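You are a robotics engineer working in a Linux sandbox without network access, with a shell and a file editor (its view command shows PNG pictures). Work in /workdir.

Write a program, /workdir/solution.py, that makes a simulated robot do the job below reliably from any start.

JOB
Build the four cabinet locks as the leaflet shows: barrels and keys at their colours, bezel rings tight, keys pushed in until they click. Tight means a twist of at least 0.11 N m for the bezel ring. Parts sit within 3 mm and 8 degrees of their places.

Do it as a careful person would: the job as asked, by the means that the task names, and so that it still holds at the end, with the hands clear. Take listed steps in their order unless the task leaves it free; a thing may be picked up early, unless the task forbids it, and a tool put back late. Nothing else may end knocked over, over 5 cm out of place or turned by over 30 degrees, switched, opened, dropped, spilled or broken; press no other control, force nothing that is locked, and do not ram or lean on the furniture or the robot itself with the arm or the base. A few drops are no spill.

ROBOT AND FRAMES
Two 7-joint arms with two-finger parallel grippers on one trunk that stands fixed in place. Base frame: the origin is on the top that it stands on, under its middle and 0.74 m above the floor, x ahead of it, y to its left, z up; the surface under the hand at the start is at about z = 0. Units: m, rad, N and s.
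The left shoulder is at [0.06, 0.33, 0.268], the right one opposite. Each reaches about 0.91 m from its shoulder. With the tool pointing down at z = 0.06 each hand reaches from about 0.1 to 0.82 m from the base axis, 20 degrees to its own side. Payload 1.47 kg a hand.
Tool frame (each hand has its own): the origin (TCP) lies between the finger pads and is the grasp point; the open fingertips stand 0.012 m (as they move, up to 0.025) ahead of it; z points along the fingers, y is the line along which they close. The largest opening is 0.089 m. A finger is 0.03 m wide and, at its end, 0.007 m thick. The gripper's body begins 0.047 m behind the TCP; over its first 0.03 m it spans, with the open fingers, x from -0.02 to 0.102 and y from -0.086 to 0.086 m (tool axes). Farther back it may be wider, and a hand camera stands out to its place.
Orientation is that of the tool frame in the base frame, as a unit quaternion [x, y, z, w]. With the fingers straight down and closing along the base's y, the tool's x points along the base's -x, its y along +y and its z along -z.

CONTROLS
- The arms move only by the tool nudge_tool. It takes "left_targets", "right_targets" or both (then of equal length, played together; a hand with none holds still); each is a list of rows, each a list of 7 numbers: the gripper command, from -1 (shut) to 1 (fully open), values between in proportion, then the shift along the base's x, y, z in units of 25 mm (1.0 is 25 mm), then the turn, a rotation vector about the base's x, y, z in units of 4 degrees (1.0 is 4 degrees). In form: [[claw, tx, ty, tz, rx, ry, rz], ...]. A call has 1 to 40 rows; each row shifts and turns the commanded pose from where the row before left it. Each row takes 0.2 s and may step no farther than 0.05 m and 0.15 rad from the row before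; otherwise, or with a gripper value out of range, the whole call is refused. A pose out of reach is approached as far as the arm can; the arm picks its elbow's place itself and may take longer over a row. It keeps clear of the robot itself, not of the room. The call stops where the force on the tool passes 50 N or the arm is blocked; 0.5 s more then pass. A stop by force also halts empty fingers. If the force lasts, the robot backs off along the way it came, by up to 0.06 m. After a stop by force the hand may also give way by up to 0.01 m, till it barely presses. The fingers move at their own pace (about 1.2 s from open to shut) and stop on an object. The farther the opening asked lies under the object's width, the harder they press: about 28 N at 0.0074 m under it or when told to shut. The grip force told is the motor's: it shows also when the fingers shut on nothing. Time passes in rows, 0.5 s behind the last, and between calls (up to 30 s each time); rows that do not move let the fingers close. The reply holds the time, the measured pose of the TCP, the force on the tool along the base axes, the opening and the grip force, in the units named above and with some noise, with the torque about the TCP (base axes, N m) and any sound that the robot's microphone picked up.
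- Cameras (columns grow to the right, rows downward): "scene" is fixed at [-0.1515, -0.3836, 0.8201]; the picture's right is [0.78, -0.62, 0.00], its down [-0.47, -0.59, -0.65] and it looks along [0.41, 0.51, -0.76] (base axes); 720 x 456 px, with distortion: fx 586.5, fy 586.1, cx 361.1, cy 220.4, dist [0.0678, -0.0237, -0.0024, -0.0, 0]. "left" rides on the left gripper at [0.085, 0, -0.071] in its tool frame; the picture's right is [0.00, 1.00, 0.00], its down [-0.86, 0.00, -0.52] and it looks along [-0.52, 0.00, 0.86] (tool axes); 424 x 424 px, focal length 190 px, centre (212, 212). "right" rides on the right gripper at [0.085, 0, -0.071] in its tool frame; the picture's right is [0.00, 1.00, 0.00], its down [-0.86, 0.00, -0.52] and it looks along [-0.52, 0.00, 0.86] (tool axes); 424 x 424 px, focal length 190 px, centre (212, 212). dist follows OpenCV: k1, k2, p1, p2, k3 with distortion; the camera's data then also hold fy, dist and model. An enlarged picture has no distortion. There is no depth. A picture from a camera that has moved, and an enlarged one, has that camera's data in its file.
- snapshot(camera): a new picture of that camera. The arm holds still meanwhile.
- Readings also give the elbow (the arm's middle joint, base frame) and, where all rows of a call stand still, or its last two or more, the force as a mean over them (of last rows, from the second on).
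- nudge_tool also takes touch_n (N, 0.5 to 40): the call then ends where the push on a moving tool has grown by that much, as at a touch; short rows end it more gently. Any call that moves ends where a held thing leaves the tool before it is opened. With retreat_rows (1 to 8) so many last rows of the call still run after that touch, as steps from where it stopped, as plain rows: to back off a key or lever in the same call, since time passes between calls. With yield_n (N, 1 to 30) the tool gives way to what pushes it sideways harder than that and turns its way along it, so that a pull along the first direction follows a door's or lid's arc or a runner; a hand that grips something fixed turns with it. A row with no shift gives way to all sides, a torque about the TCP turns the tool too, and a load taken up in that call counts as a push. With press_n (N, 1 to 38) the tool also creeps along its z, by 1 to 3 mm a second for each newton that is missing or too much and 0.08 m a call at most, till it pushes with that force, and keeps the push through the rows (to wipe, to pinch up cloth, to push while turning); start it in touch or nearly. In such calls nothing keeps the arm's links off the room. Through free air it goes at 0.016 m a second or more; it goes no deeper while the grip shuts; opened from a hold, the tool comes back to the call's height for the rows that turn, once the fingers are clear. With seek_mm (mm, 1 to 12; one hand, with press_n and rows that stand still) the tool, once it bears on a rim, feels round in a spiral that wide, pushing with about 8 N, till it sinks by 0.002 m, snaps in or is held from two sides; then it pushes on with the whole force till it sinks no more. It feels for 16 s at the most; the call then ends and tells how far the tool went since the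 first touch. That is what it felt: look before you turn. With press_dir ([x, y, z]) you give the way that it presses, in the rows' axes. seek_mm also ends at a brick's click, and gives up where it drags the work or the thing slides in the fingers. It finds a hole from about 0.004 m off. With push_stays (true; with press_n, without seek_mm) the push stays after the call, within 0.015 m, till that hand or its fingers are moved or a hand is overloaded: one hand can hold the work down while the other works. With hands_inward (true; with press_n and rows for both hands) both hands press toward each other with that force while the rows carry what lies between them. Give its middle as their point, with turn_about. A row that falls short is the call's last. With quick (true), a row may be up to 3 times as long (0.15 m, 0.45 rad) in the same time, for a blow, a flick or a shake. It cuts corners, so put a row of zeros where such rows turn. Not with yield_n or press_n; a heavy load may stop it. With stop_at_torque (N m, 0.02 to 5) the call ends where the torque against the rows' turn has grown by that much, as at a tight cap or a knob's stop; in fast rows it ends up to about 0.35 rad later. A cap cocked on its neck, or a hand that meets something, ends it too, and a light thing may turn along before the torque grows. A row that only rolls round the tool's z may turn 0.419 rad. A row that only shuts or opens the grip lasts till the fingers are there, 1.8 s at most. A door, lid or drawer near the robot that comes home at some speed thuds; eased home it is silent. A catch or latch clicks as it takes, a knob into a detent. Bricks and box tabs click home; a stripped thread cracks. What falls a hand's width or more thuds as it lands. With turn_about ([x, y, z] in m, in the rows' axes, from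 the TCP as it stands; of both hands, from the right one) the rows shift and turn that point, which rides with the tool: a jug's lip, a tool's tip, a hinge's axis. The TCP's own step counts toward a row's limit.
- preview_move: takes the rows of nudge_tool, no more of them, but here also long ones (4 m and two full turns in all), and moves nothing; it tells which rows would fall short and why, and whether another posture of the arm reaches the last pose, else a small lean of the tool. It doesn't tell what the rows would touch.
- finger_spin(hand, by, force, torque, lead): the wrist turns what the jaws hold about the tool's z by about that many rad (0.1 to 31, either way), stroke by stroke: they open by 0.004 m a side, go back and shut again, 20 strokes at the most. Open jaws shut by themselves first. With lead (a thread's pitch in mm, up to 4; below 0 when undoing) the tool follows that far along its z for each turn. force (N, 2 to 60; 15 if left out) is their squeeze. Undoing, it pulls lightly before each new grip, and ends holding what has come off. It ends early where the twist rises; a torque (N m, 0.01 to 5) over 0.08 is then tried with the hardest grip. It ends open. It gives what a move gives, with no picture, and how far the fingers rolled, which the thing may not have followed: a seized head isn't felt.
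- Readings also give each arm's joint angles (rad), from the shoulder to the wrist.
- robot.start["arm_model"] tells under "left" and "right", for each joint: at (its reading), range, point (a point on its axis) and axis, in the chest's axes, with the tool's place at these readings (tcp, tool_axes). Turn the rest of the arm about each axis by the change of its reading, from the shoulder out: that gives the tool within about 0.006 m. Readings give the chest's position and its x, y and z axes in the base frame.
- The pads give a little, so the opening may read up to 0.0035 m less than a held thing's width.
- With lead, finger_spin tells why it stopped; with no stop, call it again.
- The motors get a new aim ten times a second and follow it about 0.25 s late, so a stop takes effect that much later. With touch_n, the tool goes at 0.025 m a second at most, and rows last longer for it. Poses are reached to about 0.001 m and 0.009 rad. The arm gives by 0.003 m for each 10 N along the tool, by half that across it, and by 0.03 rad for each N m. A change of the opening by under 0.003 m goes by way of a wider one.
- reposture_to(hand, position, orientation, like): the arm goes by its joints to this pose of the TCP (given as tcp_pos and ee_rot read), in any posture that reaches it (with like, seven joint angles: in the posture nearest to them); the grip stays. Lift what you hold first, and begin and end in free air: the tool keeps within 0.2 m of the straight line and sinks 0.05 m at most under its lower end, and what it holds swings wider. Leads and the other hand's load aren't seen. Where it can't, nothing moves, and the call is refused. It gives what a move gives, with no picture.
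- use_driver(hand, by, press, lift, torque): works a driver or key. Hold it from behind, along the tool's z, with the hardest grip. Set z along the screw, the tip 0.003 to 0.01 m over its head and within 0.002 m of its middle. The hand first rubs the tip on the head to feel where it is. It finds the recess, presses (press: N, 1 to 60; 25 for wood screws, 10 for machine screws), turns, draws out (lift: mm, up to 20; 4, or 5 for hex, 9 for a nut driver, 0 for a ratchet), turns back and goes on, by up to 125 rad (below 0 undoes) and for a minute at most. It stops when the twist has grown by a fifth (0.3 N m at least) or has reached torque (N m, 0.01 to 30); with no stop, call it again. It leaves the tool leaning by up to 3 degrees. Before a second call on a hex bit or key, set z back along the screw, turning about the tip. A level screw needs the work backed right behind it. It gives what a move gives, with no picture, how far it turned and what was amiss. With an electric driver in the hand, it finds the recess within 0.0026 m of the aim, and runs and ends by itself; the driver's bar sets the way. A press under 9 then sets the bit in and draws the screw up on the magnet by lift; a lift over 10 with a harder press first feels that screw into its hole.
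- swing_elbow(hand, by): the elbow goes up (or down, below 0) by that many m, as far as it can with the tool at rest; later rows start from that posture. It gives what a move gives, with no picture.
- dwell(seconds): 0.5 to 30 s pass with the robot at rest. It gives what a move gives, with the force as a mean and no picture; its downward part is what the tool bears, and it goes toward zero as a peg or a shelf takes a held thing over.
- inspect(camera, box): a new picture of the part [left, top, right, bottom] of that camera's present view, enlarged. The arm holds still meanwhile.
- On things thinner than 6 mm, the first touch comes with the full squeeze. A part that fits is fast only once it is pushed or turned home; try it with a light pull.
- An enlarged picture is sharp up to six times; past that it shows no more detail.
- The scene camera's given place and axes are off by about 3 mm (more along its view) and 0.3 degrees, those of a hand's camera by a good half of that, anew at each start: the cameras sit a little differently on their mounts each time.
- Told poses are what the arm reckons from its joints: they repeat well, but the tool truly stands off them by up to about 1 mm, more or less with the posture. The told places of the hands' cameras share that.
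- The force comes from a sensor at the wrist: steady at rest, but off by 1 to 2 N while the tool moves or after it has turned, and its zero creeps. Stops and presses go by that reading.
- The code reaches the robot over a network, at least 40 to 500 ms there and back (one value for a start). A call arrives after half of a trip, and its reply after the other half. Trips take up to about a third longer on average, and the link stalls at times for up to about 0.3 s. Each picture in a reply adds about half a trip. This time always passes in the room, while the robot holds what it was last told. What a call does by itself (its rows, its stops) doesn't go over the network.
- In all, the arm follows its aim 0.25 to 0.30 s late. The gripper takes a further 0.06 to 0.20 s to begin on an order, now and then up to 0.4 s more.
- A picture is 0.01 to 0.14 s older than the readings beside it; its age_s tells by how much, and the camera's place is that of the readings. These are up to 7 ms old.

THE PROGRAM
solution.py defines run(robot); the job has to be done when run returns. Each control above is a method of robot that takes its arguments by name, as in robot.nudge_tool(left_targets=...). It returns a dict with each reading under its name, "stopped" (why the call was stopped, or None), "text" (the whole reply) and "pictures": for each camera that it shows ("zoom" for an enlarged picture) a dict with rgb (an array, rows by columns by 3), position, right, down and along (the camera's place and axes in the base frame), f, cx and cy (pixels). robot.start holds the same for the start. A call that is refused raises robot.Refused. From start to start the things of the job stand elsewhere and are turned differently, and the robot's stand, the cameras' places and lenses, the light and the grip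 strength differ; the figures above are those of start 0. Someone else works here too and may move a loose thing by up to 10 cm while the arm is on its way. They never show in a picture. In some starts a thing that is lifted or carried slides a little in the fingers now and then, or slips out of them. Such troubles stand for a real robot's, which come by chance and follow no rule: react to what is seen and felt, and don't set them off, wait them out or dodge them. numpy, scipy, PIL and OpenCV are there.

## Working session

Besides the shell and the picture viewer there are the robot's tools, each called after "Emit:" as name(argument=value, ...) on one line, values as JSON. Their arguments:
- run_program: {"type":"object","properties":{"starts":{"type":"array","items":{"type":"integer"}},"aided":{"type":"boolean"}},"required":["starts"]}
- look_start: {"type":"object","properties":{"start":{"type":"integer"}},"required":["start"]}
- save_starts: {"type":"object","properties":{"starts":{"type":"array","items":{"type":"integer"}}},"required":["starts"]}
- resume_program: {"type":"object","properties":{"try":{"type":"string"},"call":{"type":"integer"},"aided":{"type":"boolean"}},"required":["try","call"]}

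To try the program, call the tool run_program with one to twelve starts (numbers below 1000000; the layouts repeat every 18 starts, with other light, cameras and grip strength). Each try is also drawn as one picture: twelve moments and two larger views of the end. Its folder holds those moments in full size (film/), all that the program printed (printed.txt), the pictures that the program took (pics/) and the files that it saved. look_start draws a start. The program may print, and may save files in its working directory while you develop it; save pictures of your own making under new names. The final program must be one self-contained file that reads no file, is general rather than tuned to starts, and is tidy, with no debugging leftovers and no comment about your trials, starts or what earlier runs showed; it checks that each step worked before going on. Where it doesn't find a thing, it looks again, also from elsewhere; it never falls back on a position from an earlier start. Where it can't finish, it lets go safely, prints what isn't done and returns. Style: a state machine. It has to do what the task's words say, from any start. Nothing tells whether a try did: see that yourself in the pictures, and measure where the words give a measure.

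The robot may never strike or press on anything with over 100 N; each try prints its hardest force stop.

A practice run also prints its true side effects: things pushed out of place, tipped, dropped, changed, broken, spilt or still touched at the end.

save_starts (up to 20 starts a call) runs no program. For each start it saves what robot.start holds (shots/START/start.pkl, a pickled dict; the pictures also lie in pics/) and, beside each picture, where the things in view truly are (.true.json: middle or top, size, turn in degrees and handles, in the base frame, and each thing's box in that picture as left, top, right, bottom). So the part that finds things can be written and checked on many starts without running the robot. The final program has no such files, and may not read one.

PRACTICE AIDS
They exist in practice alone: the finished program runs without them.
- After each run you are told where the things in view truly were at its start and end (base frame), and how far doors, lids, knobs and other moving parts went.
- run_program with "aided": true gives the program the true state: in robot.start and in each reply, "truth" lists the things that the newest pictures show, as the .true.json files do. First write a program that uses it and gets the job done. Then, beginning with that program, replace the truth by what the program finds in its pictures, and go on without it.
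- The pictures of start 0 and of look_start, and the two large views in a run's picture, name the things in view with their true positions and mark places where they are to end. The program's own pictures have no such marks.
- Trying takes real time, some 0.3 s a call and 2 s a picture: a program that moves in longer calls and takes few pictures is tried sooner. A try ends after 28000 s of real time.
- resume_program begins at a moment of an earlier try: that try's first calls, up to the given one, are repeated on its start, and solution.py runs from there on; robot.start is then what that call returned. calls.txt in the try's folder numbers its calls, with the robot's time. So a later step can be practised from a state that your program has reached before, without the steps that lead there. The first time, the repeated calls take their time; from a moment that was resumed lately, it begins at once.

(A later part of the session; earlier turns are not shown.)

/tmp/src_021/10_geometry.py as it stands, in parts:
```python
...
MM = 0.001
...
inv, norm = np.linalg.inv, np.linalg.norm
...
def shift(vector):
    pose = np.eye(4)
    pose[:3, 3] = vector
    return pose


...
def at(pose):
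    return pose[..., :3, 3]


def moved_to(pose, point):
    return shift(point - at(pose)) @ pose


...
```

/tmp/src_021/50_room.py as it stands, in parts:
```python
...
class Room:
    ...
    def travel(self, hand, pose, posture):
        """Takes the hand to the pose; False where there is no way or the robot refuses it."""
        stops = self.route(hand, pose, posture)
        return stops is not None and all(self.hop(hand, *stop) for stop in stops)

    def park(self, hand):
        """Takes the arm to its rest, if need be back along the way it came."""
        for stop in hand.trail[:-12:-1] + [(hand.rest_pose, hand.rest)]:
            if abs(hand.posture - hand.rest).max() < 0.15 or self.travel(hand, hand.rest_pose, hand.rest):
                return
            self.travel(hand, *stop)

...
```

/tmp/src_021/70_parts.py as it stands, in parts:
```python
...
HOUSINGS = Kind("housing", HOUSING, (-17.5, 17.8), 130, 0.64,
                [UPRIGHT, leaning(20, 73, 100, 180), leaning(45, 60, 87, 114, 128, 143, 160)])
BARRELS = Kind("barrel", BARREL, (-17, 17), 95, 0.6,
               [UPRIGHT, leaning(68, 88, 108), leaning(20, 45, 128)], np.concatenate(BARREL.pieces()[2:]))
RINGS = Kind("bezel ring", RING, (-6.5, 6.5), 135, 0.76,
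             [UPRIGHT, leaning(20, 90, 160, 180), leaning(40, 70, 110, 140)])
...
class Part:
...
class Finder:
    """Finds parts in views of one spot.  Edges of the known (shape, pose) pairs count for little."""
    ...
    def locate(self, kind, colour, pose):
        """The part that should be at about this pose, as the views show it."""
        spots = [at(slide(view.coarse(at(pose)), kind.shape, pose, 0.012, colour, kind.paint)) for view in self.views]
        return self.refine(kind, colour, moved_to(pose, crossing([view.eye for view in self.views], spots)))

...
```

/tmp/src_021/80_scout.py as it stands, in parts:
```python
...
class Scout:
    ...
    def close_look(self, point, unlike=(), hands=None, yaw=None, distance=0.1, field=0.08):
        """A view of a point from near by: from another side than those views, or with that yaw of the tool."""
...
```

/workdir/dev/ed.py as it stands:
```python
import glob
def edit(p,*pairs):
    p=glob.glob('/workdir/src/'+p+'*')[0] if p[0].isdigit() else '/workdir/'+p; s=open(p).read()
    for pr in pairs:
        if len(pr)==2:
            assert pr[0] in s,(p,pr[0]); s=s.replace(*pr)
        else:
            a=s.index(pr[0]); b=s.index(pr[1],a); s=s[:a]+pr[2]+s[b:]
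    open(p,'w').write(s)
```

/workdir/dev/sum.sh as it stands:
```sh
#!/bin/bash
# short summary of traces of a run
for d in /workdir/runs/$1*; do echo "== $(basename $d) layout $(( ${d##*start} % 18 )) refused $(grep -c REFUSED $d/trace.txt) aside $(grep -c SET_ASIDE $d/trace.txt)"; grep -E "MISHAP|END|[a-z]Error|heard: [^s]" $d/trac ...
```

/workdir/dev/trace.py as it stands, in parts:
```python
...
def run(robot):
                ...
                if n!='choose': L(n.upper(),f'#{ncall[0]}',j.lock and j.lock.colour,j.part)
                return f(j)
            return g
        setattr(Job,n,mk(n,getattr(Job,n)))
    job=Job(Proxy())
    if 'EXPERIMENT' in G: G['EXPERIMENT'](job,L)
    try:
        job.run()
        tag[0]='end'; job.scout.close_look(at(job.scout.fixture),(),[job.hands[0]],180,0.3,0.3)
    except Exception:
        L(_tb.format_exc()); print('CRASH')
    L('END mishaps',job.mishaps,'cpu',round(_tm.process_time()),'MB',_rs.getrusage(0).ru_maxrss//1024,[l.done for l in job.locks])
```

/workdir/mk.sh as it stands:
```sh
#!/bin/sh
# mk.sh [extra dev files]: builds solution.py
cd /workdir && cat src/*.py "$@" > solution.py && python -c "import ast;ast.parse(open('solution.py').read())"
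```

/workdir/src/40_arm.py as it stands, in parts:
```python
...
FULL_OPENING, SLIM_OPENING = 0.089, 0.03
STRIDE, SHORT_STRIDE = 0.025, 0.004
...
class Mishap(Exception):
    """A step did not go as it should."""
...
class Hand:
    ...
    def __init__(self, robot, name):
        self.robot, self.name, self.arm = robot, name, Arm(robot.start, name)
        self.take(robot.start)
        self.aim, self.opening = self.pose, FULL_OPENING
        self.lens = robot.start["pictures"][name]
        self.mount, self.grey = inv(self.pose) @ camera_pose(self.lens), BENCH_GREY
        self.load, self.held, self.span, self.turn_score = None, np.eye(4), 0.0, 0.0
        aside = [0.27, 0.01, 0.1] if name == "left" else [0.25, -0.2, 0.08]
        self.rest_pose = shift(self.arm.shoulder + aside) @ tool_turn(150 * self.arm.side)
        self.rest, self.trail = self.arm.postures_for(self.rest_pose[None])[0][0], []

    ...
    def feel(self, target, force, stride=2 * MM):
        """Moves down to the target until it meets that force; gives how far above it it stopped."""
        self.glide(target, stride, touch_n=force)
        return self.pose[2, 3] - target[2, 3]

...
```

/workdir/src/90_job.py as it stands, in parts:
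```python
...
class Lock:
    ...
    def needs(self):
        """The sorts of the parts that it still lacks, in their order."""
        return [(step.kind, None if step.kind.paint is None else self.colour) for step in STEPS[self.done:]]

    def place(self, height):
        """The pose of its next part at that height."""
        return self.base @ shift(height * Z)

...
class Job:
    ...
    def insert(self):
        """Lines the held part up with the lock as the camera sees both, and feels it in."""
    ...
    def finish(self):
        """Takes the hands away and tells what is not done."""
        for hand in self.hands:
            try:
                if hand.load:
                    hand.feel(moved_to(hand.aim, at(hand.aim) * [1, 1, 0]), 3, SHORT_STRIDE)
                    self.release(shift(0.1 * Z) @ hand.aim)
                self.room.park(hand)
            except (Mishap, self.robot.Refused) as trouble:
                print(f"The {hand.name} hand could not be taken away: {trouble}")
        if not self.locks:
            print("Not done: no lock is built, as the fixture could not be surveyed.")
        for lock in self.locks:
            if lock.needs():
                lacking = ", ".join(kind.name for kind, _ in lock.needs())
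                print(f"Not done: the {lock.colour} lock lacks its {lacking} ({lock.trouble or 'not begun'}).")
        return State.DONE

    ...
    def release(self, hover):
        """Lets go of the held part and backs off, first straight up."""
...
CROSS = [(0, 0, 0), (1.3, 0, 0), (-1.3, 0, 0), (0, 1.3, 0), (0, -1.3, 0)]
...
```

```bash
cd /workdir && python - <<'E'
import sys; sys.path.insert(0,'/workdir/dev')
from ed import edit
edit('90',
 ("step.end + step.kind.top - 4 * MM","step.end + step.kind.top - 9 * MM"),
 ("        lock.fast = hand.feel(goal, step.force) < 6 * MM\n","        hand.feel(goal, step.force)\n        lock.fast = bool(hand.stopped)\n"),
 ("0.012, 0.005, 7, SEATED","0.012, 0.005, 12, SEATED"),
 ("        place, views = lock.place(step.end), []\n","        error = inv(place)",
  """        place = lock.place(step.end)
        seen, views = self.scout.verify(Part(step.built, lock.needs()[0][1], place))
"""),
 ("PROBES = {HOUSINGS:","          BARRELS: CROSS, RINGS",
  """TWISTS = [(0, 0, spin) for spin in (-6, 6, -12, 12, -20, 20)]
PROBES = {HOUSINGS: CROSS[:1] + TWISTS[:2] + CROSS[1:3] + TWISTS[2:4] + CROSS[3:] + TWISTS[4:],
"""))
edit('80',
 ("    def known(self, part):",
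  '''    def verify(self, part):
        """A part as it shows from two sides near its supposed pose, in doubt from others; also those views."""
        views, found = [], []
        for _ in range(4):
            views += filter(None, [self.close_look(at(part.pose), views)])
            if len(views) > 1:
                found.append((Finder(views[-2:]).locate(*part.sort, part.pose), views[-2:]))
                if found[-1][0].score > 0.55:
                    break
        if not found:
            raise Mishap(f"no camera can be brought over the {part}")
        return max(found, key=lambda seen: seen[0].score)

    def known(self, part):'''))
E
grep -n "def support" -A32 src/30_vision.py; cat dev/stats.py; cat src/50_room.py
```

```text
150:def support(view, shape, pose, explained=()):
151-    """The share (0..1) of the shape's outline that the picture bears out.
152-
153-    Where it runs along explained edges (rows of pixel and normal), it gets a low share.
154-    """
155-    grain = view.grain(at(pose))
156-    slack = max(0.3 * MM, 0.8 * grain)
157-    points, across, gaps, weights, clarity = match(view, shape, pose, 2.5 * slack)
158-    shares = clarity * np.exp(-0.5 * (gaps / slack) ** 2)
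159-    if len(explained) and len(points):
160-        near = cdist(view.project(points), explained[:, :2]) < 1.2 * MM / grain + 1.5
161-        parallel = abs(across @ view.camera[:3, :2] @ explained[:, 2:].T) > 0.93
162-        shares = np.where((near & parallel).any(1), 0.3 * shares, shares)
163-    return float(weights @ shares / (weights.sum() + 3))
164-
165-
166-def pull(view, shape, pose, reach):
167-    """Normal equations for the step that lays the shape on the picture's edges."""
168-    points, across, gaps, weights, clarity = match(view, shape, pose, reach)
169-    noise = max(0.3 * reach, 0.6 * view.grain(at(pose)))
170-    weights = weights * clarity / (1 + (gaps / noise) ** 2) / (2.5 * noise) ** 2
171-    rows = np.c_[across, np.cross(points - at(pose), across)]
172-    return rows.T @ (rows * weights[:, None]), rows.T @ (weights * gaps)
173-
174-
175-def doubt(millimetres, degrees, axes=np.eye(3)):
176-    """How firmly a fit keeps to its first guess, from its spread along and about three axes."""
177-    spread = np.r_[np.array(millimetres) * MM, np.radians(degrees)]
178-    both = np.kron(np.eye(2), axes)
179-    return both @ np.diag(spread ** -2.0) @ both.T
180-
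181-
182-def fit(view, shape, guess, firmness, reaches=(2, 1.4, 1, 0.7, 0.5, 0.5), start=None):
import re,sys,glob,collections,numpy as np
S=collections.defaultdict(list)
for d in sorted(sum((glob.glob(f'/workdir/runs/{r}*') for r in sys.argv[1:]),[])):
    st=part=None; n=0; ex=0; c=collections.Counter()
    for l in open(d+'/trace.txt'):
        m=re.search(r'^\s*\d+\s+(\d+) ([A-Z_]+) #\d+ (\w+) (.*)',l)
        if m:
            if st=='INSERT' and n>1: print('  probes',d[-8:],t,part,n)
            t,st,col,part=m.groups(); n=0; c[st]+=1
        if ' feel ' in l: n+=1
        if 'examined' in l: ex+=1
        m=re.search(r'(sight|note|check) #\d+ .*?(nest|housing|barrel|ring|key) .* (\S+)$',l)
        if m: S[m[1]+' '+(st if m[1]=='sight' else '')+' '+m[2]].append(float(m[3]))
        m=re.search(r'load #\d+ \[(.*)\] swing (\S+)',l)
        if m and (np.linalg.norm(eval(m[1]))>2 or float(m[2])>4): print('  slid',d[-8:],t,st,part,m[1],m[2])
    print(d[-8:],'examined',ex,{k:c[k] for k in('STRAIGHTEN','PRESS_HOME','TIGHTEN','SET_ASIDE')})
print('; '.join(f'{k} {min(v):.2f}/{np.median(v):.2f}' for k,v in sorted(S.items())))
# ---------------------------------------------------------------------------- free room

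MAP_CORNER, MAP_SIZE = np.array([-0.2, -0.8]), (1000, 1500)
MARGINS, OWN_GAP = (1, 3, 6, 10, 50), 0.02
HUB, BENCH_EDGE = np.array([0.3, 0.0, 0.0]), -0.03
LEAFLET_WIDTH, LEAFLET_DEPTH, LEAFLET_HEIGHT = 0.42, 0.19, 0.266
MAST_BAR = box_planes(np.eye(4), [-0.11, -0.026, 0.09], [0.072, 0.026, 0.12])
MAST_BALLS = np.array([[0, 0, 0.03, 0.025], [0, 0, 0.07, 0.025]]
                      + [[-0.19 * (z - 0.115), 0, z, 0.035] for z in np.arange(0.13, 0.8, 0.05)])


def leaflet_planes(pose, width=LEAFLET_WIDTH):
    """The wedge that the leaflet's stand takes up behind the middle of its foot."""
    face = pose[:3, :3] @ unit(np.array([-LEAFLET_HEIGHT, 0, LEAFLET_DEPTH]))
    return np.r_[box_planes(pose, [0, -width / 2, -1], [LEAFLET_DEPTH, width / 2, LEAFLET_HEIGHT]),
                 [np.r_[face, face @ at(pose) + 4 * MM]]]


def cells(points):
    return np.clip(((points[..., :2] - MAP_CORNER) / MM + 0.5).astype(np.int32), 0, np.array(MAP_SIZE) - 1)


def stamp(heights, points):
    """Raises the map under a convex piece to the height of its top."""
    hull = cv2.convexHull(np.int32(cells(points)))[:, 0]
    (x0, y0), (x1, y1) = hull.min(0), hull.max(0) + 1
    patch = np.zeros((x1 - x0, y1 - y0), np.float32)
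    cv2.fillConvexPoly(patch, np.int32(hull - [x0, y0])[:, ::-1].copy(), float(points[:, 2].max()))
    heights[x0:x1, y0:y1] = np.maximum(heights[x0:x1, y0:y1], patch)


def height_at(heights, points):
    index = cells(points)
    return heights[index[..., 0], index[..., 1]]


def ball_gaps(points, centres, radii):
    """For each point of each stack, the distance to the nearest ball."""
    points, centres, radii = (a.astype(np.float32) for a in (points, centres, radii))
    squares = ((points ** 2).sum(-1)[..., None] + (centres ** 2).sum(-1)[..., None, :]
               - 2 * points @ np.swapaxes(centres, -1, -2))
    return (np.sqrt(np.maximum(squares, 0)) - radii).min(-1)


class Room:
    """What the arms must keep clear of, and the choice of postures and ways that do."""

    def __init__(self, hands):
        self.hands = hands
        self.floor = np.zeros(MAP_SIZE, np.float32)
        stamp(self.floor, raised(circle(0.046), 0.09))
        self.floor[:cells(BENCH_EDGE * X)[0]] += 0.045
        for hand in hands:
            stamp(self.floor, raised(circle(0.07) + hand.arm.shoulder[:2], 0.045))
        self.walls = [np.array([[0, -1, 0, -0.49]]), np.array([[-1, 0, 0, -0.68]])]
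        self.leaflet = leaflet_planes(shift(0.39 * X), 2)
        self.furnish([])

    def furnish(self, pieces):
        """Maps the heights of the floor and these pieces, widened by each of the margins."""
        heights = self.floor.copy()
        for points in pieces:
            stamp(heights, points)
        self.heights = []
        for growth in np.diff((0,) + MARGINS):
            form = cv2.MORPH_ELLIPSE if growth < 10 else cv2.MORPH_RECT
            heights = cv2.dilate(heights, cv2.getStructuringElement(form, (2 * growth + 1,) * 2))
            self.heights.append(heights)

    def headroom(self, tools, points, margin, lowest=0.0):
        """How high the lowest of the tool's points is over the map, for each pose."""
        spots = carry(tools, points)
        return (spots[..., 2] - np.maximum(lowest, height_at(self.heights[MARGINS.index(margin)], spots))).min(1)

    def crowding(self, tools, fingers, body):
        """A cost for tool poses close to things on the bench; infinite where they would touch."""
        cost = np.where(self.headroom(tools, fingers, 1) > MM, 0, np.inf)
        free = np.isfinite(cost)
        if free.any():
            tools = tools[free]
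            over = self.headroom(tools, body, 10)
            cost[free] += (2 * (self.headroom(tools, fingers, 3) < MM) + (self.headroom(tools, fingers, 6) < MM)
                           + np.where(over > 3 * MM, np.maximum(0, 1.5 - over / 0.01), np.inf))
        return cost

    def off_columns(self, tools, points):
        """At which poses the tool's points keep as far from the arms' own columns as the robot wants."""
        centres, radii = (np.concatenate([getattr(hand.arm, name)[:2] for hand in self.hands])
                          for name in ("centres", "radii"))
        return ball_gaps(carry(tools, points), centres, radii).min(1) > OWN_GAP + MM

    def other(self, hand):
        return next(h for h in self.hands if h is not hand)

    def gaps(self, hand, postures, points, other_posture):
        """How much more than needed the arm and the tool's points keep from all that stands up."""
        arm, other = hand.arm, self.other(hand).arm
        tools, balls = arm.shape(postures)
        spots = carry(tools, points)
        other_tool, other_balls = (a[0] for a in other.shape(other_posture[None]))
        other_hand = carry(other_tool, np.array([[0, 0, -0.09], [0.07, 0, -0.08], [0, 0, -0.02]]))
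        centres = np.r_[MAST_BALLS[:, :3], other_balls, other_hand]
        radii = np.r_[MAST_BALLS[:, 3], other.radii, 0.09, 0.05, 0.07]
        moving = np.concatenate([spots, balls[:, 6:]], 1)
        sizes = np.r_[np.zeros(len(points)), arm.radii[6:] + 0.008]
        gaps = ball_gaps(moving, centres, radii) - np.where(sizes, 0.032, 0.02)
        for planes, margin in [(MAST_BAR, 0.009), (self.leaflet, 0.015)] + [(w, 0.02) for w in self.walls]:
            gaps = np.minimum(gaps, (moving @ planes[:, :3].T - planes[:, 3]).max(-1) - margin)
        own = ball_gaps(np.concatenate([spots, balls[:, -4:]], 1), balls[:, :arm.trunk], arm.radii[:arm.trunk])
        own -= np.r_[np.zeros(len(points)), arm.radii[-4:]] + OWN_GAP
        limbs = balls[:, arm.trunk:]
        low = limbs[..., 2] - arm.radii[arm.trunk:] - height_at(self.heights[-1], limbs) - 0.01
        return np.c_[gaps - sizes, own, low].min(1)

    def follow(self, hand, chains, points, branch):
        """For chains of poses that the arm can pass: their numbers, first postures and costs."""
        entries, good = hand.arm.postures_for(chains[:, 0], *branch)
        postures, costs = entries.copy(), np.zeros(len(chains))
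        for link in range(chains.shape[1]):
            index = np.flatnonzero(good)
            if len(index):
                after, reached = hand.arm.solve(chains[index, link], postures[index])
                gaps = self.gaps(hand, after, points, self.other(hand).rest)
                good[index] = reached & (gaps > 0) & (abs(after - postures[index]).max(1) < 0.8)
                costs[index] += (hand.arm.strain(after) + np.maximum(0, 1 - gaps / 0.03)) / chains.shape[1]
                postures[index] = after
        costs += abs(entries - hand.posture) @ [0.2, 0.2, 0.2, 0.2, 0.2, 0.2, 0.1]
        return zip(np.flatnonzero(good), entries[good], costs[good])

    def options(self, hands, chains, costs, points, shelf=100):
        """Yields (hand, chain number, first posture) for chains of poses, good ones first."""
        order = np.argsort(costs, kind="stable")[:np.isfinite(costs).sum()]
        for branches in (((0, False), (0, True)), ((-0.6, False), (0.6, False))):
            for first in range(0, len(order), shelf):
                index = order[first:first + shelf]
                found = [(cost + costs[index[i]], hand, index[i], entry)
                         for hand, branch in itertools.product(hands, branches)
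                         for i, entry, cost in self.follow(hand, chains[index], points, branch)]
                for option in sorted(found, key=lambda option: option[0]):
                    yield option[1:]

    def passable(self, hand, first, last, points):
        """Whether the arm can go from one posture to the other, all joints at once."""
        postures = np.linspace(first, last, int(abs(last - first).max() / 0.03) + 4)
        gaps = np.minimum(self.gaps(hand, postures, points, self.other(hand).posture),
                          self.headroom(hand.arm.shape(postures)[0], points, 10, 0.04) - 0.015)
        gained = np.minimum(np.maximum.accumulate(gaps), np.maximum.accumulate(gaps[::-1])[::-1])
        return (gaps > np.minimum(0, gained - 2 * MM)).all()

    def route(self, hand, pose, posture):
        """Stops (pose, posture) on a free way to the pose: straight, else higher up; or None."""
        points = tool_points(hand)
        middle = np.array([shift(HUB + [-0.03, 0.1 * hand.arm.side, 0.3]) @ tool_turn(140 * hand.arm.side)])
        middle = (middle[0], hand.arm.postures_for(middle)[0][0])

        def stop_over(low_pose, low_posture, lift):
            high = shift(lift * Z + 0.3 * lift * unit((HUB - at(low_pose)) * [1, 1, 0])) @ low_pose
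            postures, good = hand.arm.solve(high[None], low_posture[None])
            good &= self.gaps(hand, postures, points, self.other(hand).posture) > 0
            return [(high, postures[0])] if lift and good[0] else []

        lifts = (0, 0.04, 0.1, 0.2)
        leave = {lift: stop_over(hand.pose, hand.posture, lift) for lift in lifts}
        arrive = {lift: stop_over(pose, posture, lift) for lift in lifts}
        known = {}
        for between, (up, down) in itertools.product(([], [middle]), sorted(itertools.product(lifts, lifts), key=sum)):
            stops = leave[up] + between + arrive[down] + [(pose, posture)]
            for first, last in zip([hand.posture] + [stop[1] for stop in stops], [stop[1] for stop in stops]):
                leg = first.tobytes() + last.tobytes()
                if leg not in known:
                    known[leg] = self.passable(hand, first, last, points)
                if not known[leg]:
                    break
            else:
                return stops
        return None

    def hop(self, hand, pose, posture, splits=2):
        """One leg of a route, done in thirds if the robot refuses it whole; gives whether it got there."""
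        start = (hand.aim, hand.posture)
        try:
            if hand.reposture(pose, posture):
                raise Mishap(f"the {hand.name} arm was stopped: {hand.stopped}")
        except hand.robot.Refused:
            thirds = np.linspace(hand.posture, posture, 4)[1:3]
            stops = [*zip(hand.arm.shape(thirds)[0], thirds), (pose, posture)]
            return splits > 0 and all(self.hop(hand, *stop, splits - 1) for stop in stops)
        hand.trail.append(start)
        return True

    def travel(self, hand, pose, posture):
        """Takes the hand to the pose; False where there is no way or the robot refuses it."""
        stops = self.route(hand, pose, posture)
        return stops is not None and all(self.hop(hand, *stop) for stop in stops)

    def park(self, hand):
        """Takes the arm to its rest, if need be back along the way it came."""
        for stop in hand.trail[:-12:-1] + [(hand.rest_pose, hand.rest)]:
            if abs(hand.posture - hand.rest).max() < 0.15 or self.travel(hand, hand.rest_pose, hand.rest):
                return
            self.travel(hand, *stop)

    def reach(self, options, chains, tries=25):
        """Goes to the start of the first option that works; gives (hand, index) or None."""
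        in_vain = []
        fresh = ((hand, index, posture) for hand, index, posture in options
                 if not any(hand is other and abs(posture - failed).max() < 0.2 for other, failed in in_vain))
        for hand, index, posture in itertools.islice(fresh, tries):
            self.park(self.other(hand))
            if self.travel(hand, chains[index, 0], posture) and hand.can_follow(chains[index]):
                return hand, index
            in_vain.append((hand, posture))
        return None


def tool_points(hand, opening=None):
    """Points on the hand and on what it holds, in the tool frame."""
    opening = hand.width if opening is None else opening
    load = [carry(hand.held, piece)[::3] for piece in hand.load.kind.pieces] if hand.load else []
    return np.concatenate([finger_points(opening, opening)[::4], body_points(opening)] + load)
```

```bash
cd /workdir && python - <<'E'
import sys; sys.path.insert(0,'/workdir/dev')
from ed import edit
edit('90',
 ('        """Takes the hands away and tells','        if not self.locks:\n            print("Not done: no lock',
  '''        """Lets go, takes the hands back to where they began and tells what is not done."""
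        try:
            if self.hand.load:
                self.hand.feel(moved_to(self.hand.aim, at(self.hand.aim) * [1, 1, 0]), 3, SHORT_STRIDE)
                self.release(shift(0.1 * Z) @ self.hand.aim)
            for hand in self.hands:
                self.room.park(hand)
            for hand in self.hands:
                self.room.travel(hand, *hand.home)
        except (Mishap, self.robot.Refused) as trouble:
            print(f"The hands could not be taken back: {trouble}")
'''))
edit('40',("        self.aim, self.opening = self.pose, FULL_OPENING\n","        self.aim, self.opening, self.home = self.pose, FULL_OPENING, (self.pose, self.posture)\n"))
edit('dev/trace.py',("        tag[0]='end'; job.scout.close_look(at(job.scout.fixture),(),[job.hands[0]],180,0.3,0.3)\n",""))
E
./mk.sh dev/trace.py && rm -rf /tmp/src_022 && cp -r src /tmp/src_022; df -h /workdir | tail -1; du -sh runs
```

```text
/dev/vda        252G  4.7G   77G   6% /
3.1G	runs
```

Emit:
run_program(starts=[108,109,111,114,118,119,122,124])

```text
start 108: the program ran to its end; ended at 1591 s after 952 calls; force stops 0; side effects: none; picture: runs/022_start108/film.png
truly, at the start (base frame, m): lock housing middle [0.098, 0.161, 0.018], turned 153.0 degrees; red barrel middle [0.432, -0.04, 0.017], turned 6.0 degrees; lock housing middle [0.128, 0.055, 0.018], turned -35.0 degrees; yellow barrel middle [0.267, -0.17, 0.025], turned -22.0 degrees; lock housing middle [0.302, 0.39, 0.018], turned 40.0 degrees; green barrel middle [0.475, 0.038, 0.017], turned -180.0 degrees; lock housing middle [0.466, 0.094, 0.018], turned 85.0 degrees; blue barrel middle [0.311, -0.059, 0.027], turned 39.0 degrees; bezel ring middle [0.216, 0.306, 0.015], turned -115.0 degrees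; red key middle [0.299, -0.216, 0.033], turned -90.0 degrees; bezel ring middle [0.329, 0.27, 0.015], turned 171.0 degrees; yellow key middle [0.407, -0.216, 0.033], turned -90.0 degrees; bezel ring middle [0.352, 0.147, 0.012], turned -161.0 degrees; green key middle [0.245, -0.216, 0.033], turned -90.0 degrees; bezel ring middle [0.396, 0.301, 0.015], turned 33.0 degrees; blue key middle [0.353, -0.216, 0.033], turned -90.0 degrees
truly, at the end (base frame, m): lock housing middle [0.296, 0.02, 0.028], turned -86.0 degrees; red barrel middle [0.296, 0.133, 0.032], turned 86.0 degrees; lock housing middle [0.296, -0.036, 0.028], turned -88.0 degrees; green barrel middle [0.296, 0.02, 0.032], turned -102.0 degrees; lock housing middle [0.296, 0.077, 0.028], turned 86.0 degrees; blue barrel middle [0.296, -0.036, 0.032], turned 88.0 degrees; bezel ring middle [0.296, 0.02, 0.045], turned -142.0 degrees; red key middle [0.297, 0.133, 0.049], turned -94.0 degrees; bezel ring middle [0.296, 0.077, 0.045], turned 136.0 degrees; yellow key middle [0.297, 0.076, 0.049], turned -92.0 degrees; bezel ring middle [0.296, 0.132, 0.045], turned 178.0 degrees; green key middle [0.245, -0.216, 0.033], turned -90.0 degrees; bezel ring middle [0.296, -0.036, 0.045], turned 3.0 degrees; blue key middle [0.296, -0.036, 0.049], turned -92.0 degrees; cabinet lock leaflet middle [0.61, 0.068, 0.133], turned -93.0 degrees
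Not done: the green lock lacks its bezel ring, key (the bezel ring is in, but not as it should be).

start 109: the program ran to its end; ended at 1267 s after 788 calls; force stops 0; side effects: none; picture: runs/022_start109/film.png
truly, at the start (base frame, m): lock housing middle [0.417, 0.068, 0.018], turned 27.0 degrees; red barrel middle [0.338, -0.1, 0.027], turned 165.0 degrees; lock housing middle [0.464, 0.129, 0.018], turned 78.0 degrees; yellow barrel middle [0.185, -0.163, 0.017], turned 45.0 degrees; lock housing middle [0.236, 0.061, 0.018], turned 27.0 degrees; green barrel middle [0.468, -0.075, 0.017], turned -114.0 degrees; lock housing middle [0.396, 0.001, 0.018], turned 43.0 degrees; blue barrel middle [0.299, -0.207, 0.025], turned -90.0 degrees; bezel ring middle [0.233, 0.332, 0.007], turned -6.0 degrees; red key middle [0.299, -0.266, 0.033], turned -90.0 degrees; bezel ring middle [0.364, 0.262, 0.015], turned -87.0 degrees; yellow key middle [0.407, -0.266, 0.033], turned -90.0 degrees; bezel ring middle [0.314, 0.386, 0.007], turned -15.0 degrees; green key middle [0.245, -0.266, 0.033], turned -90.0 degrees; bezel ring middle [0.5, 0.278, 0.007], turned -167.0 degrees; blue key middle [0.353, -0.266, 0.033], turned -90.0 degrees
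truly, at the end (base frame, m): lock housing middle [0.296, -0.03, 0.028], turned -93.0 degrees; red barrel middle [0.296, 0.082, 0.032], turned -93.0 degrees; lock housing middle [0.296, -0.085, 0.028], turned 86.0 degrees; yellow barrel middle [0.296, 0.027, 0.032], turned 88.0 degrees; lock housing middle [0.296, 0.082, 0.028], turned 88.0 degrees; green barrel middle [0.296, -0.03, 0.032], turned -92.0 degrees; lock housing middle [0.296, 0.027, 0.028], turned 88.0 degrees; blue barrel middle [0.296, -0.086, 0.032], turned -94.0 degrees; bezel ring middle [0.296, 0.027, 0.045], turned -56.0 degrees; red key middle [0.296, 0.082, 0.049], turned -92.0 degrees; bezel ring middle [0.296, 0.082, 0.045], turned -130.0 degrees; yellow key middle [0.297, 0.027, 0.049], turned -92.0 degrees; bezel ring middle [0.296, -0.085, 0.045], turned -88.0 degrees; green key middle [0.297, -0.03, 0.049], turned -93.0 degrees; bezel ring middle [0.296, -0.03, 0.045], turned 157.0 degrees; blue key middle [0.297, -0.086, 0.049], turned -94.0 degrees

start 111: the program ran to its end; ended at 1669 s after 891 calls; force stops 0; side effects: none; picture: runs/022_start111/film.png
truly, at the start (base frame, m): lock housing middle [0.396, 0.059, 0.018], turned 114.0 degrees; red barrel middle [0.388, -0.101, 0.017], turned 170.0 degrees; lock housing middle [0.151, 0.093, 0.018], turned 139.0 degrees; yellow barrel middle [0.18, -0.001, 0.017], turned 39.0 degrees; lock housing middle [0.276, 0.34, 0.026], turned 61.0 degrees; green barrel middle [0.382, -0.032, 0.017], turned -77.0 degrees; lock housing middle [0.232, 0.005, 0.018], turned -139.0 degrees; blue barrel middle [0.423, -0.009, 0.017], turned 60.0 degrees; bezel ring middle [0.072, 0.098, 0.007], turned 18.0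 degrees; red key middle [0.299, -0.216, 0.033], turned -90.0 degrees; bezel ring middle [0.429, 0.145, 0.007], turned -172.0 degrees; yellow key middle [0.407, -0.216, 0.033], turned -90.0 degrees; bezel ring middle [0.295, 0.26, 0.015], turned -95.0 degrees; green key middle [0.245, -0.216, 0.033], turned -90.0 degrees; bezel ring middle [0.438, 0.211, 0.011], turned -64.0 degrees; blue key middle [0.353, -0.216, 0.033], turned -90.0 degrees
truly, at the end (base frame, m): lock housing middle [0.296, 0.077, 0.028], turned 87.0 degrees; red barrel middle [0.296, 0.132, 0.032], turned -90.0 degrees; lock housing middle [0.296, 0.02, 0.028], turned -93.0 degrees; lock housing middle [0.296, -0.035, 0.028], turned 90.0 degrees; green barrel middle [0.296, 0.02, 0.032], turned -93.0 degrees; lock housing middle [0.296, 0.132, 0.028], turned -93.0 degrees; blue barrel middle [0.296, -0.036, 0.032], turned -90.0 degrees; bezel ring middle [0.296, -0.035, 0.045], turned 11.0 degrees; red key middle [0.296, 0.132, 0.049], turned 89.0 degrees; bezel ring middle [0.296, 0.077, 0.045], turned -178.0 degrees; yellow key middle [0.297, 0.076, 0.049], turned -93.0 degrees; bezel ring middle [0.296, 0.132, 0.045], turned -129.0 degrees; green key middle [0.297, 0.02, 0.049], turned -93.0 degrees; bezel ring middle [0.296, 0.02, 0.045], turned -70.0 degrees; blue key middle [0.297, -0.036, 0.049], turned -90.0 degrees; cabinet lock leaflet middle [0.606, 0.049, 0.133], turned -94.0 degrees

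start 114: the program ran to its end; ended at 1544 s after 816 calls; force stops 0; side effects: none; picture: runs/022_start114/film.png
truly, at the start (base frame, m): lock housing middle [0.098, 0.204, 0.018], turned 107.0 degrees; red barrel middle [0.441, -0.098, 0.017], turned 23.0 degrees; lock housing middle [0.5, 0.228, 0.018], turned 51.0 degrees; yellow barrel middle [0.16, -0.088, 0.017], turned -40.0 degrees; lock housing middle [0.47, 0.297, 0.018], turned -39.0 degrees; green barrel middle [0.454, -0.189, 0.017], turned -28.0 degrees; lock housing middle [0.438, -0.143, 0.018], turned -94.0 degrees; blue barrel middle [0.301, -0.165, 0.027], turned -109.0 degrees; bezel ring middle [0.288, 0.192, 0.015], turned -86.0 degrees; red key middle [0.299, -0.316, 0.033], turned -90.0 degrees; bezel ring middle [0.192, -0.03, 0.007], turned 82.0 degrees; yellow key middle [0.407, -0.316, 0.033], turned -90.0 degrees; bezel ring middle [0.399, 0.183, 0.015], turned -179.0 degrees; green key middle [0.245, -0.316, 0.033], turned -90.0 degrees; bezel ring middle [0.396, 0.008, 0.007], turned 33.0 degrees; blue key middle [0.353, -0.316, 0.033], turned -90.0 degrees
truly, at the end (base frame, m): lock housing middle [0.296, -0.024, 0.028], turned 86.0 degrees; red barrel middle [0.296, 0.032, 0.032], turned 88.0 degrees; lock housing middle [0.296, -0.08, 0.028], turned 86.0 degrees; lock housing middle [0.296, -0.135, 0.028], turned -93.0 degrees; green barrel middle [0.296, -0.08, 0.032], turned -91.0 degrees; lock housing middle [0.296, 0.032, 0.028], turned -88.0 degrees; blue barrel middle [0.296, -0.135, 0.032], turned 86.0 degrees; bezel ring middle [0.296, -0.08, 0.045], turned -140.0 degrees; red key middle [0.297, 0.032, 0.049], turned -91.0 degrees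; bezel ring middle [0.296, -0.024, 0.045], turned 82.0 degrees; yellow key middle [0.297, -0.024, 0.049], turned -93.0 degrees; bezel ring middle [0.296, -0.135, 0.045], turned 136.0 degrees; green key middle [0.297, -0.08, 0.049], turned -91.0 degrees; bezel ring middle [0.296, 0.032, 0.045], turned 30.0 degrees; blue key middle [0.297, -0.135, 0.049], turned -95.0 degrees; cabinet lock leaflet middle [0.599, -0.045, 0.133], turned -93.0 degrees

start 118: the program ran to its end; ended at 1295 s after 777 calls; force stops 0; side effects: none; picture: runs/022_start118/film.png
truly, at the start (base frame, m): lock housing middle [0.254, -0.109, 0.028], turned 104.0 degrees; red barrel middle [0.353, -0.257, 0.025], turned -90.0 degrees; lock housing middle [0.224, 0.082, 0.018], turned 45.0 degrees; yellow barrel middle [0.173, -0.071, 0.017], turned 103.0 degrees; lock housing middle [0.126, 0.244, 0.018], turned -117.0 degrees; green barrel middle [0.558, -0.255, 0.017], turned -155.0 degrees; lock housing middle [0.43, -0.159, 0.018], turned -21.0 degrees; blue barrel middle [0.386, -0.166, 0.017], turned -101.0 degrees; bezel ring middle [0.217, 0.164, 0.015], turned -4.0 degrees; red key middle [0.299, -0.316, 0.033], turned -90.0 degrees; bezel ring middle [0.18, 0.254, 0.007], turned 161.0 degrees; yellow key middle [0.407, -0.316, 0.033], turned -90.0 degrees; bezel ring middle [0.275, 0.2, 0.015], turned -105.0 degrees; green key middle [0.245, -0.316, 0.033], turned -90.0 degrees; bezel ring middle [0.289, 0.303, 0.007], turned 121.0 degrees; blue key middle [0.353, -0.316, 0.033], turned -90.0 degrees
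truly, at the end (base frame, m): lock housing middle [0.296, 0.032, 0.028], turned 87.0 degrees; red barrel middle [0.296, 0.032, 0.032], turned -94.0 degrees; lock housing middle [0.296, -0.023, 0.028], turned 94.0 degrees; lock housing middle [0.296, -0.136, 0.028], turned -92.0 degrees; green barrel middle [0.296, -0.08, 0.032], turned -93.0 degrees; lock housing middle [0.296, -0.08, 0.028], turned 86.0 degrees; blue barrel middle [0.296, -0.136, 0.032], turned -93.0 degrees; bezel ring middle [0.296, 0.032, 0.045], turned -19.0 degrees; red key middle [0.297, 0.032, 0.049], turned -93.0 degrees; bezel ring middle [0.296, -0.08, 0.045], turned 140.0 degrees; yellow key middle [0.296, -0.023, 0.049], turned -90.0 degrees; bezel ring middle [0.296, -0.023, 0.045], turned -134.0 degrees; green key middle [0.297, -0.08, 0.049], turned -93.0 degrees; bezel ring middle [0.296, -0.136, 0.045], turned 62.0 degrees; blue key middle [0.297, -0.136, 0.049], turned -93.0 degrees; cabinet lock leaflet middle [0.592, 0.004, 0.133], turned -96.0 degrees

start 119: the program ran to its end; ended at 1363 s after 792 calls; force stops 0; side effects: none; picture: runs/022_start119/film.png
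truly, at the start (base frame, m): lock housing middle [0.159, 0.122, 0.018], turned 118.0 degrees; red barrel middle [0.45, -0.117, 0.017], turned 58.0 degrees; lock housing middle [0.164, -0.061, 0.018], turned 134.0 degrees; yellow barrel middle [0.375, -0.204, 0.025], turned -90.0 degrees; lock housing middle [0.411, -0.015, 0.018], turned -143.0 degrees; green barrel middle [0.474, -0.293, 0.017], turned 143.0 degrees; lock housing middle [0.397, -0.081, 0.018], turned -110.0 degrees; blue barrel middle [0.216, -0.153, 0.017], turned 103.0 degrees; bezel ring middle [0.235, 0.295, 0.015], turned -82.0 degrees; red key middle [0.299, -0.266, 0.033], turned -90.0 degrees; bezel ring middle [0.378, 0.246, 0.015], turned -134.0 degrees; yellow key middle [0.407, -0.266, 0.033], turned -90.0 degrees; bezel ring middle [0.402, 0.354, 0.007], turned -179.0 degrees; green key middle [0.245, -0.266, 0.033], turned -90.0 degrees; bezel ring middle [0.423, 0.119, 0.007], turned 90.0 degrees; blue key middle [0.353, -0.266, 0.033], turned -90.0 degrees
truly, at the end (base frame, m): lock housing middle [0.296, -0.03, 0.028], turned 88.0 degrees; red barrel middle [0.296, 0.082, 0.032], turned 88.0 degrees; lock housing middle [0.296, 0.026, 0.028], turned 87.0 degrees; lock housing middle [0.296, 0.082, 0.028], turned -93.0 degrees; lock housing middle [0.296, -0.085, 0.028], turned -94.0 degrees; blue barrel middle [0.296, -0.085, 0.032], turned 88.0 degrees; bezel ring middle [0.296, -0.03, 0.045], turned -137.0 degrees; red key middle [0.297, 0.082, 0.049], turned -92.0 degrees; bezel ring middle [0.296, 0.026, 0.045], turned 172.0 degrees; yellow key middle [0.296, 0.026, 0.049], turned -94.0 degrees; bezel ring middle [0.296, -0.085, 0.045], turned 146.0 degrees; green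 key middle [0.297, -0.03, 0.049], turned -92.0 degrees; bezel ring middle [0.296, 0.082, 0.045], turned 87.0 degrees; blue key middle [0.297, -0.085, 0.049], turned -92.0 degrees; cabinet lock leaflet middle [0.598, 0.08, 0.133], turned -88.0 degrees

start 122: the program ran to its end; ended at 1505 s after 830 calls; force stops 0; side effects: none; picture: runs/022_start122/film.png
truly, at the start (base frame, m): lock housing middle [0.445, -0.119, 0.018], turned 100.0 degrees; red barrel middle [0.384, -0.176, 0.017], turned -2.0 degrees; lock housing middle [0.254, -0.165, 0.028], turned 113.0 degrees; yellow barrel middle [0.226, -0.232, 0.017], turned 115.0 degrees; lock housing middle [0.308, 0.117, 0.026], turned 58.0 degrees; green barrel middle [0.472, -0.365, 0.017], turned 91.0 degrees; lock housing middle [0.394, 0.158, 0.026], turned 133.0 degrees; blue barrel middle [0.175, -0.239, 0.017], turned -104.0 degrees; bezel ring middle [0.152, 0.064, 0.007], turned 6.0 degrees; red key middle [0.299, -0.366, 0.033], turned -90.0 degrees; yellow key middle [0.407, -0.366, 0.033], turned -90.0 degrees; bezel ring middle [0.267, 0.284, 0.007], turned -130.0 degrees; green key middle [0.245, -0.366, 0.033], turned -90.0 degrees; bezel ring middle [0.45, 0.204, 0.011], turned 95.0 degrees; blue key middle [0.353, -0.366, 0.033], turned -90.0 degrees; cabinet lock leaflet middle [0.61, -0.067, 0.133], turned -96.0 degrees
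truly, at the end (base frame, m): lock housing middle [0.296, -0.129, 0.028], turned 92.0 degrees; red barrel middle [0.296, -0.017, 0.032], turned -90.0 degrees; lock housing middle [0.296, -0.017, 0.028], turned 91.0 degrees; lock housing middle [0.296, -0.074, 0.028], turned 91.0 degrees; green barrel middle [0.296, -0.129, 0.032], turned 90.0 degrees; lock housing middle [0.296, -0.185, 0.028], turned 93.0 degrees; blue barrel middle [0.296, -0.185, 0.032], turned -91.0 degrees; bezel ring middle [0.296, -0.017, 0.045], turned 6.0 degrees; red key middle [0.297, -0.017, 0.049], turned -91.0 degrees; bezel ring middle [0.296, -0.129, 0.045], turned -8.0 degrees; yellow key middle [0.297, -0.074, 0.049], turned -91.0 degrees; bezel ring middle [0.296, -0.185, 0.045], turned -178.0 degrees; green key middle [0.297, -0.129, 0.049], turned -91.0 degrees; bezel ring middle [0.296, -0.074, 0.045], turned 28.0 degrees; blue key middle [0.297, -0.185, 0.049], turned -91.0 degrees; cabinet lock leaflet middle [0.61, -0.067, 0.133], turned -96.0 degrees

start 124: the program ran to its end; ended at 1279 s after 779 calls; force stops 0; side effects: none; picture: runs/022_start124/film.png
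truly, at the start (base frame, m): lock housing middle [0.222, 0.241, 0.026], turned -24.0 degrees; red barrel middle [0.37, -0.267, 0.025], turned 83.0 degrees; lock housing middle [0.107, 0.087, 0.018], turned -102.0 degrees; yellow barrel middle [0.182, -0.157, 0.017], turned -51.0 degrees; lock housing middle [0.509, 0.203, 0.018], turned -49.0 degrees; green barrel middle [0.449, -0.155, 0.017], turned 96.0 degrees; lock housing middle [0.165, -0.013, 0.018], turned -169.0 degrees; blue barrel middle [0.262, -0.149, 0.027], turned 28.0 degrees; bezel ring middle [0.121, 0.193, 0.007], turned -109.0 degrees; red key middle [0.299, -0.316, 0.033], turned -90.0 degrees; bezel ring middle [0.325, 0.175, 0.015], turned -42.0 degrees; yellow key middle [0.407, -0.316, 0.033], turned -90.0 degrees; bezel ring middle [0.382, 0.213, 0.015], turned 177.0 degrees; green key middle [0.245, -0.316, 0.033], turned -90.0 degrees; bezel ring middle [0.451, 0.165, 0.011], turned 149.0 degrees; blue key middle [0.353, -0.316, 0.033], turned -90.0 degrees
truly, at the end (base frame, m): lock housing middle [0.296, -0.08, 0.028], turned -88.0 degrees; red barrel middle [0.296, 0.032, 0.032], turned 87.0 degrees; lock housing middle [0.296, -0.023, 0.028], turned -94.0 degrees; lock housing middle [0.296, -0.136, 0.028], turned -94.0 degrees; green barrel middle [0.296, -0.08, 0.032], turned 88.0 degrees; lock housing middle [0.296, 0.032, 0.028], turned -94.0 degrees; blue barrel middle [0.296, -0.136, 0.032], turned 88.0 degrees; bezel ring middle [0.296, -0.136, 0.045], turned -42.0 degrees; red key middle [0.297, 0.032, 0.049], turned -92.0 degrees; bezel ring middle [0.296, 0.032, 0.045], turned -76.0 degrees; yellow key middle [0.297, -0.024, 0.049], turned -95.0 degrees; bezel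 ring middle [0.296, -0.023, 0.045], turned 138.0 degrees; green key middle [0.296, -0.08, 0.049], turned -92.0 degrees; bezel ring middle [0.296, -0.08, 0.045], turned 107.0 degrees; blue key middle [0.297, -0.136, 0.049], turned -92.0 degrees; cabinet lock leaflet middle [0.581, -0.142, 0.133], turned -89.0 degrees
```

```bash
cd /workdir; dev/sum.sh 022; python dev/stats.py 022; grep -n "green" runs/022_start108/trace.txt | cut -c1-150 | head -70
```

```text
== 022_start108 layout 0 refused 0 aside 2
 1  1287 MISHAP the fingers missed the bezel ring
 1  1591 END mishaps 1 cpu 75 MB 281 [4, 4, 2, 4]
Not done: the green lock lacks its bezel ring, key (the bezel ring is in, but not as it should be).
== 022_start109 layout 1 refused 0 aside 0
 1   606 MISHAP the fingers missed the bezel ring
 1  1267 END mishaps 1 cpu 63 MB 277 [4, 4, 4, 4]
== 022_start111 layout 3 refused 0 aside 4
 1   385 MISHAP the left hand was stopped: the held thing left the tool
 1  1669 END mishaps 1 cpu 123 MB 278 [4, 4, 4, 4]
== 022_start114 layout 6 refused 0 aside 1
 1  1544 END mishaps 0 cpu 64 MB 279 [4, 4, 4, 4]
== 022_start118 layout 10 refused 0 aside 0
 1  1294 END mishaps 0 cpu 75 MB 279 [4, 4, 4, 4]
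== 022_start119 layout 11 refused 0 aside 0
 1   282 MISHAP the fingers missed the housing
 1  1363 END mishaps 1 cpu 66 MB 280 [4, 4, 4, 4]
== 022_start122 layout 14 refused 0 aside 0
 1  1505 END mishaps 0 cpu 70 MB 280 [4, 4, 4, 4]
== 022_start124 layout 16 refused 1 aside 1
 1  1279 END mishaps 0 cpu 64 MB 279 [4, 4, 4, 4]
start108 examined 20 {'STRAIGHTEN': 11, 'PRESS_HOME': 0, 'TIGHTEN': 4, 'SET_ASIDE': 2}
start109 examined 18 {'STRAIGHTEN': 4, 'PRESS_HOME': 0, 'TIGHTEN': 4, 'SET_ASIDE': 0}
  slid start111 1511 INSERT red key 0.2, -0.1, 2.2 0.2
  slid start111 1597 INSERT green key 0.2, 0.1, 3.3 0.1
start111 examined 22 {'STRAIGHTEN': 3, 'PRESS_HOME': 0, 'TIGHTEN': 4, 'SET_ASIDE': 4}
  probes start114 338 housing 3
start114 examined 17 {'STRAIGHTEN': 5, 'PRESS_HOME': 0, 'TIGHTEN': 4, 'SET_ASIDE': 1}
  probes start118 388 housing 3
start118 examined 16 {'STRAIGHTEN': 4, 'PRESS_HOME': 0, 'TIGHTEN': 4, 'SET_ASIDE': 0}
start119 examined 18 {'STRAIGHTEN': 4, 'PRESS_HOME': 0, 'TIGHTEN': 4, 'SET_ASIDE': 0}
start122 examined 16 {'STRAIGHTEN': 7, 'PRESS_HOME': 0, 'TIGHTEN': 4, 'SET_ASIDE': 0}
start124 examined 17 {'STRAIGHTEN': 3, 'PRESS_HOME': 0, 'TIGHTEN': 4, 'SET_ASIDE': 1}
check  barrel 0.71/0.78; check  housing 0.78/0.84; check  key 0.75/0.80; check  ring 0.86/0.89; note  barrel 0.68/0.80; note  housing 0.52/0.80; note  key 0.54/0.58; note  ring 0.83/0.91; sight INSERT barrel 0.70/0.77; sight INSERT housing 0.78/0.84; sight INSERT nest 0.82/0.88; sight INSERT ring 0.78/0.85; sight PICK barrel 0.69/0.82; sight PICK housing 0.65/0.79; sight PICK key 0.46/0.60; sight PICK ring 0.79/0.88; sight STRAIGHTEN barrel 0.72/0.79; sight STRAIGHTEN ring 0.84/0.86; sight TIGHTEN ring 0.81/0.87
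2:  125   112   fixture [295.8, 48.2, 0.0] tilt 0.0 yaw -0.1 ['red', 'yellow', 'green', 'blue']
11:  216   170   note #110 green barrel [474.4, 39.2, 17.0] tilt 0.0 yaw -87.9 0.69
21:  269   221   note #142 green key [244.9, -216.1, 48.0] tilt 0.0 yaw 0.1 0.59
83:  443   376 PICK #263 green housing
88:  461   394 CARRY #273 green housing
91:  468   399 INSERT #277 green housing
96:  483   411 CHECK #286 green housing
181:  725   614 PICK #443 green green barrel
183:  730   619   sight #448 green barrel [0.5, -1.1, -0.0] 0.77
186:  738   626 CARRY #453 green green barrel
189:  746   631 INSERT #457 green green barrel
194:  761   641 CHECK #466 green green barrel
195:  770   648   check #472 green barrel [0.5, -0.1, 0.9] tilt 0.2 yaw -0.0 0.73
198:  770   648 STRAIGHTEN #472 green green barrel
199:  775   652   sight #477 green barrel [0.5, 0.4, 0.0] 0.73
203:  797   671 CHECK #486 green green barrel
204:  807   678   check #492 green barrel [0.2, -0.0, 0.7] tilt 0.4 yaw 0.9 0.71
267: 1269   951 PICK #598 green bezel ring
272: 1290   965 CARRY #608 green bezel ring
274: 1297   969 INSERT #612 green bezel ring
276: 1304   972   sight #616 green barrel [0.3, -0.1, 0.0] 0.71
279: 1318   979 TIGHTEN #621 green bezel ring
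285: 1476  1074 CHECK #631 green bezel ring
289: 1486  1081 STRAIGHTEN #637 green bezel ring
294: 1513  1103 CHECK #651 green bezel ring
298: 1524  1110 STRAIGHTEN #657 green bezel ring
305: 1546  1131 CHECK #671 green bezel ring
309: 1554  1138 STRAIGHTEN #677 green bezel ring
315: 1574  1158 CHECK #691 green bezel ring
319: 1581  1165 STRAIGHTEN #697 green bezel ring
325: 1597  1186 CHECK #711 green bezel ring
329: 1603  1193 STRAIGHTEN #717 green bezel ring
335: 1618  1214 CHECK #731 green bezel ring
339: 1624  1220 STRAIGHTEN #737 green bezel ring
345: 1640  1241 CHECK #751 green bezel ring
349: 1645  1248 STRAIGHTEN #757 green bezel ring
355: 1660  1269 CHECK #771 green bezel ring
```

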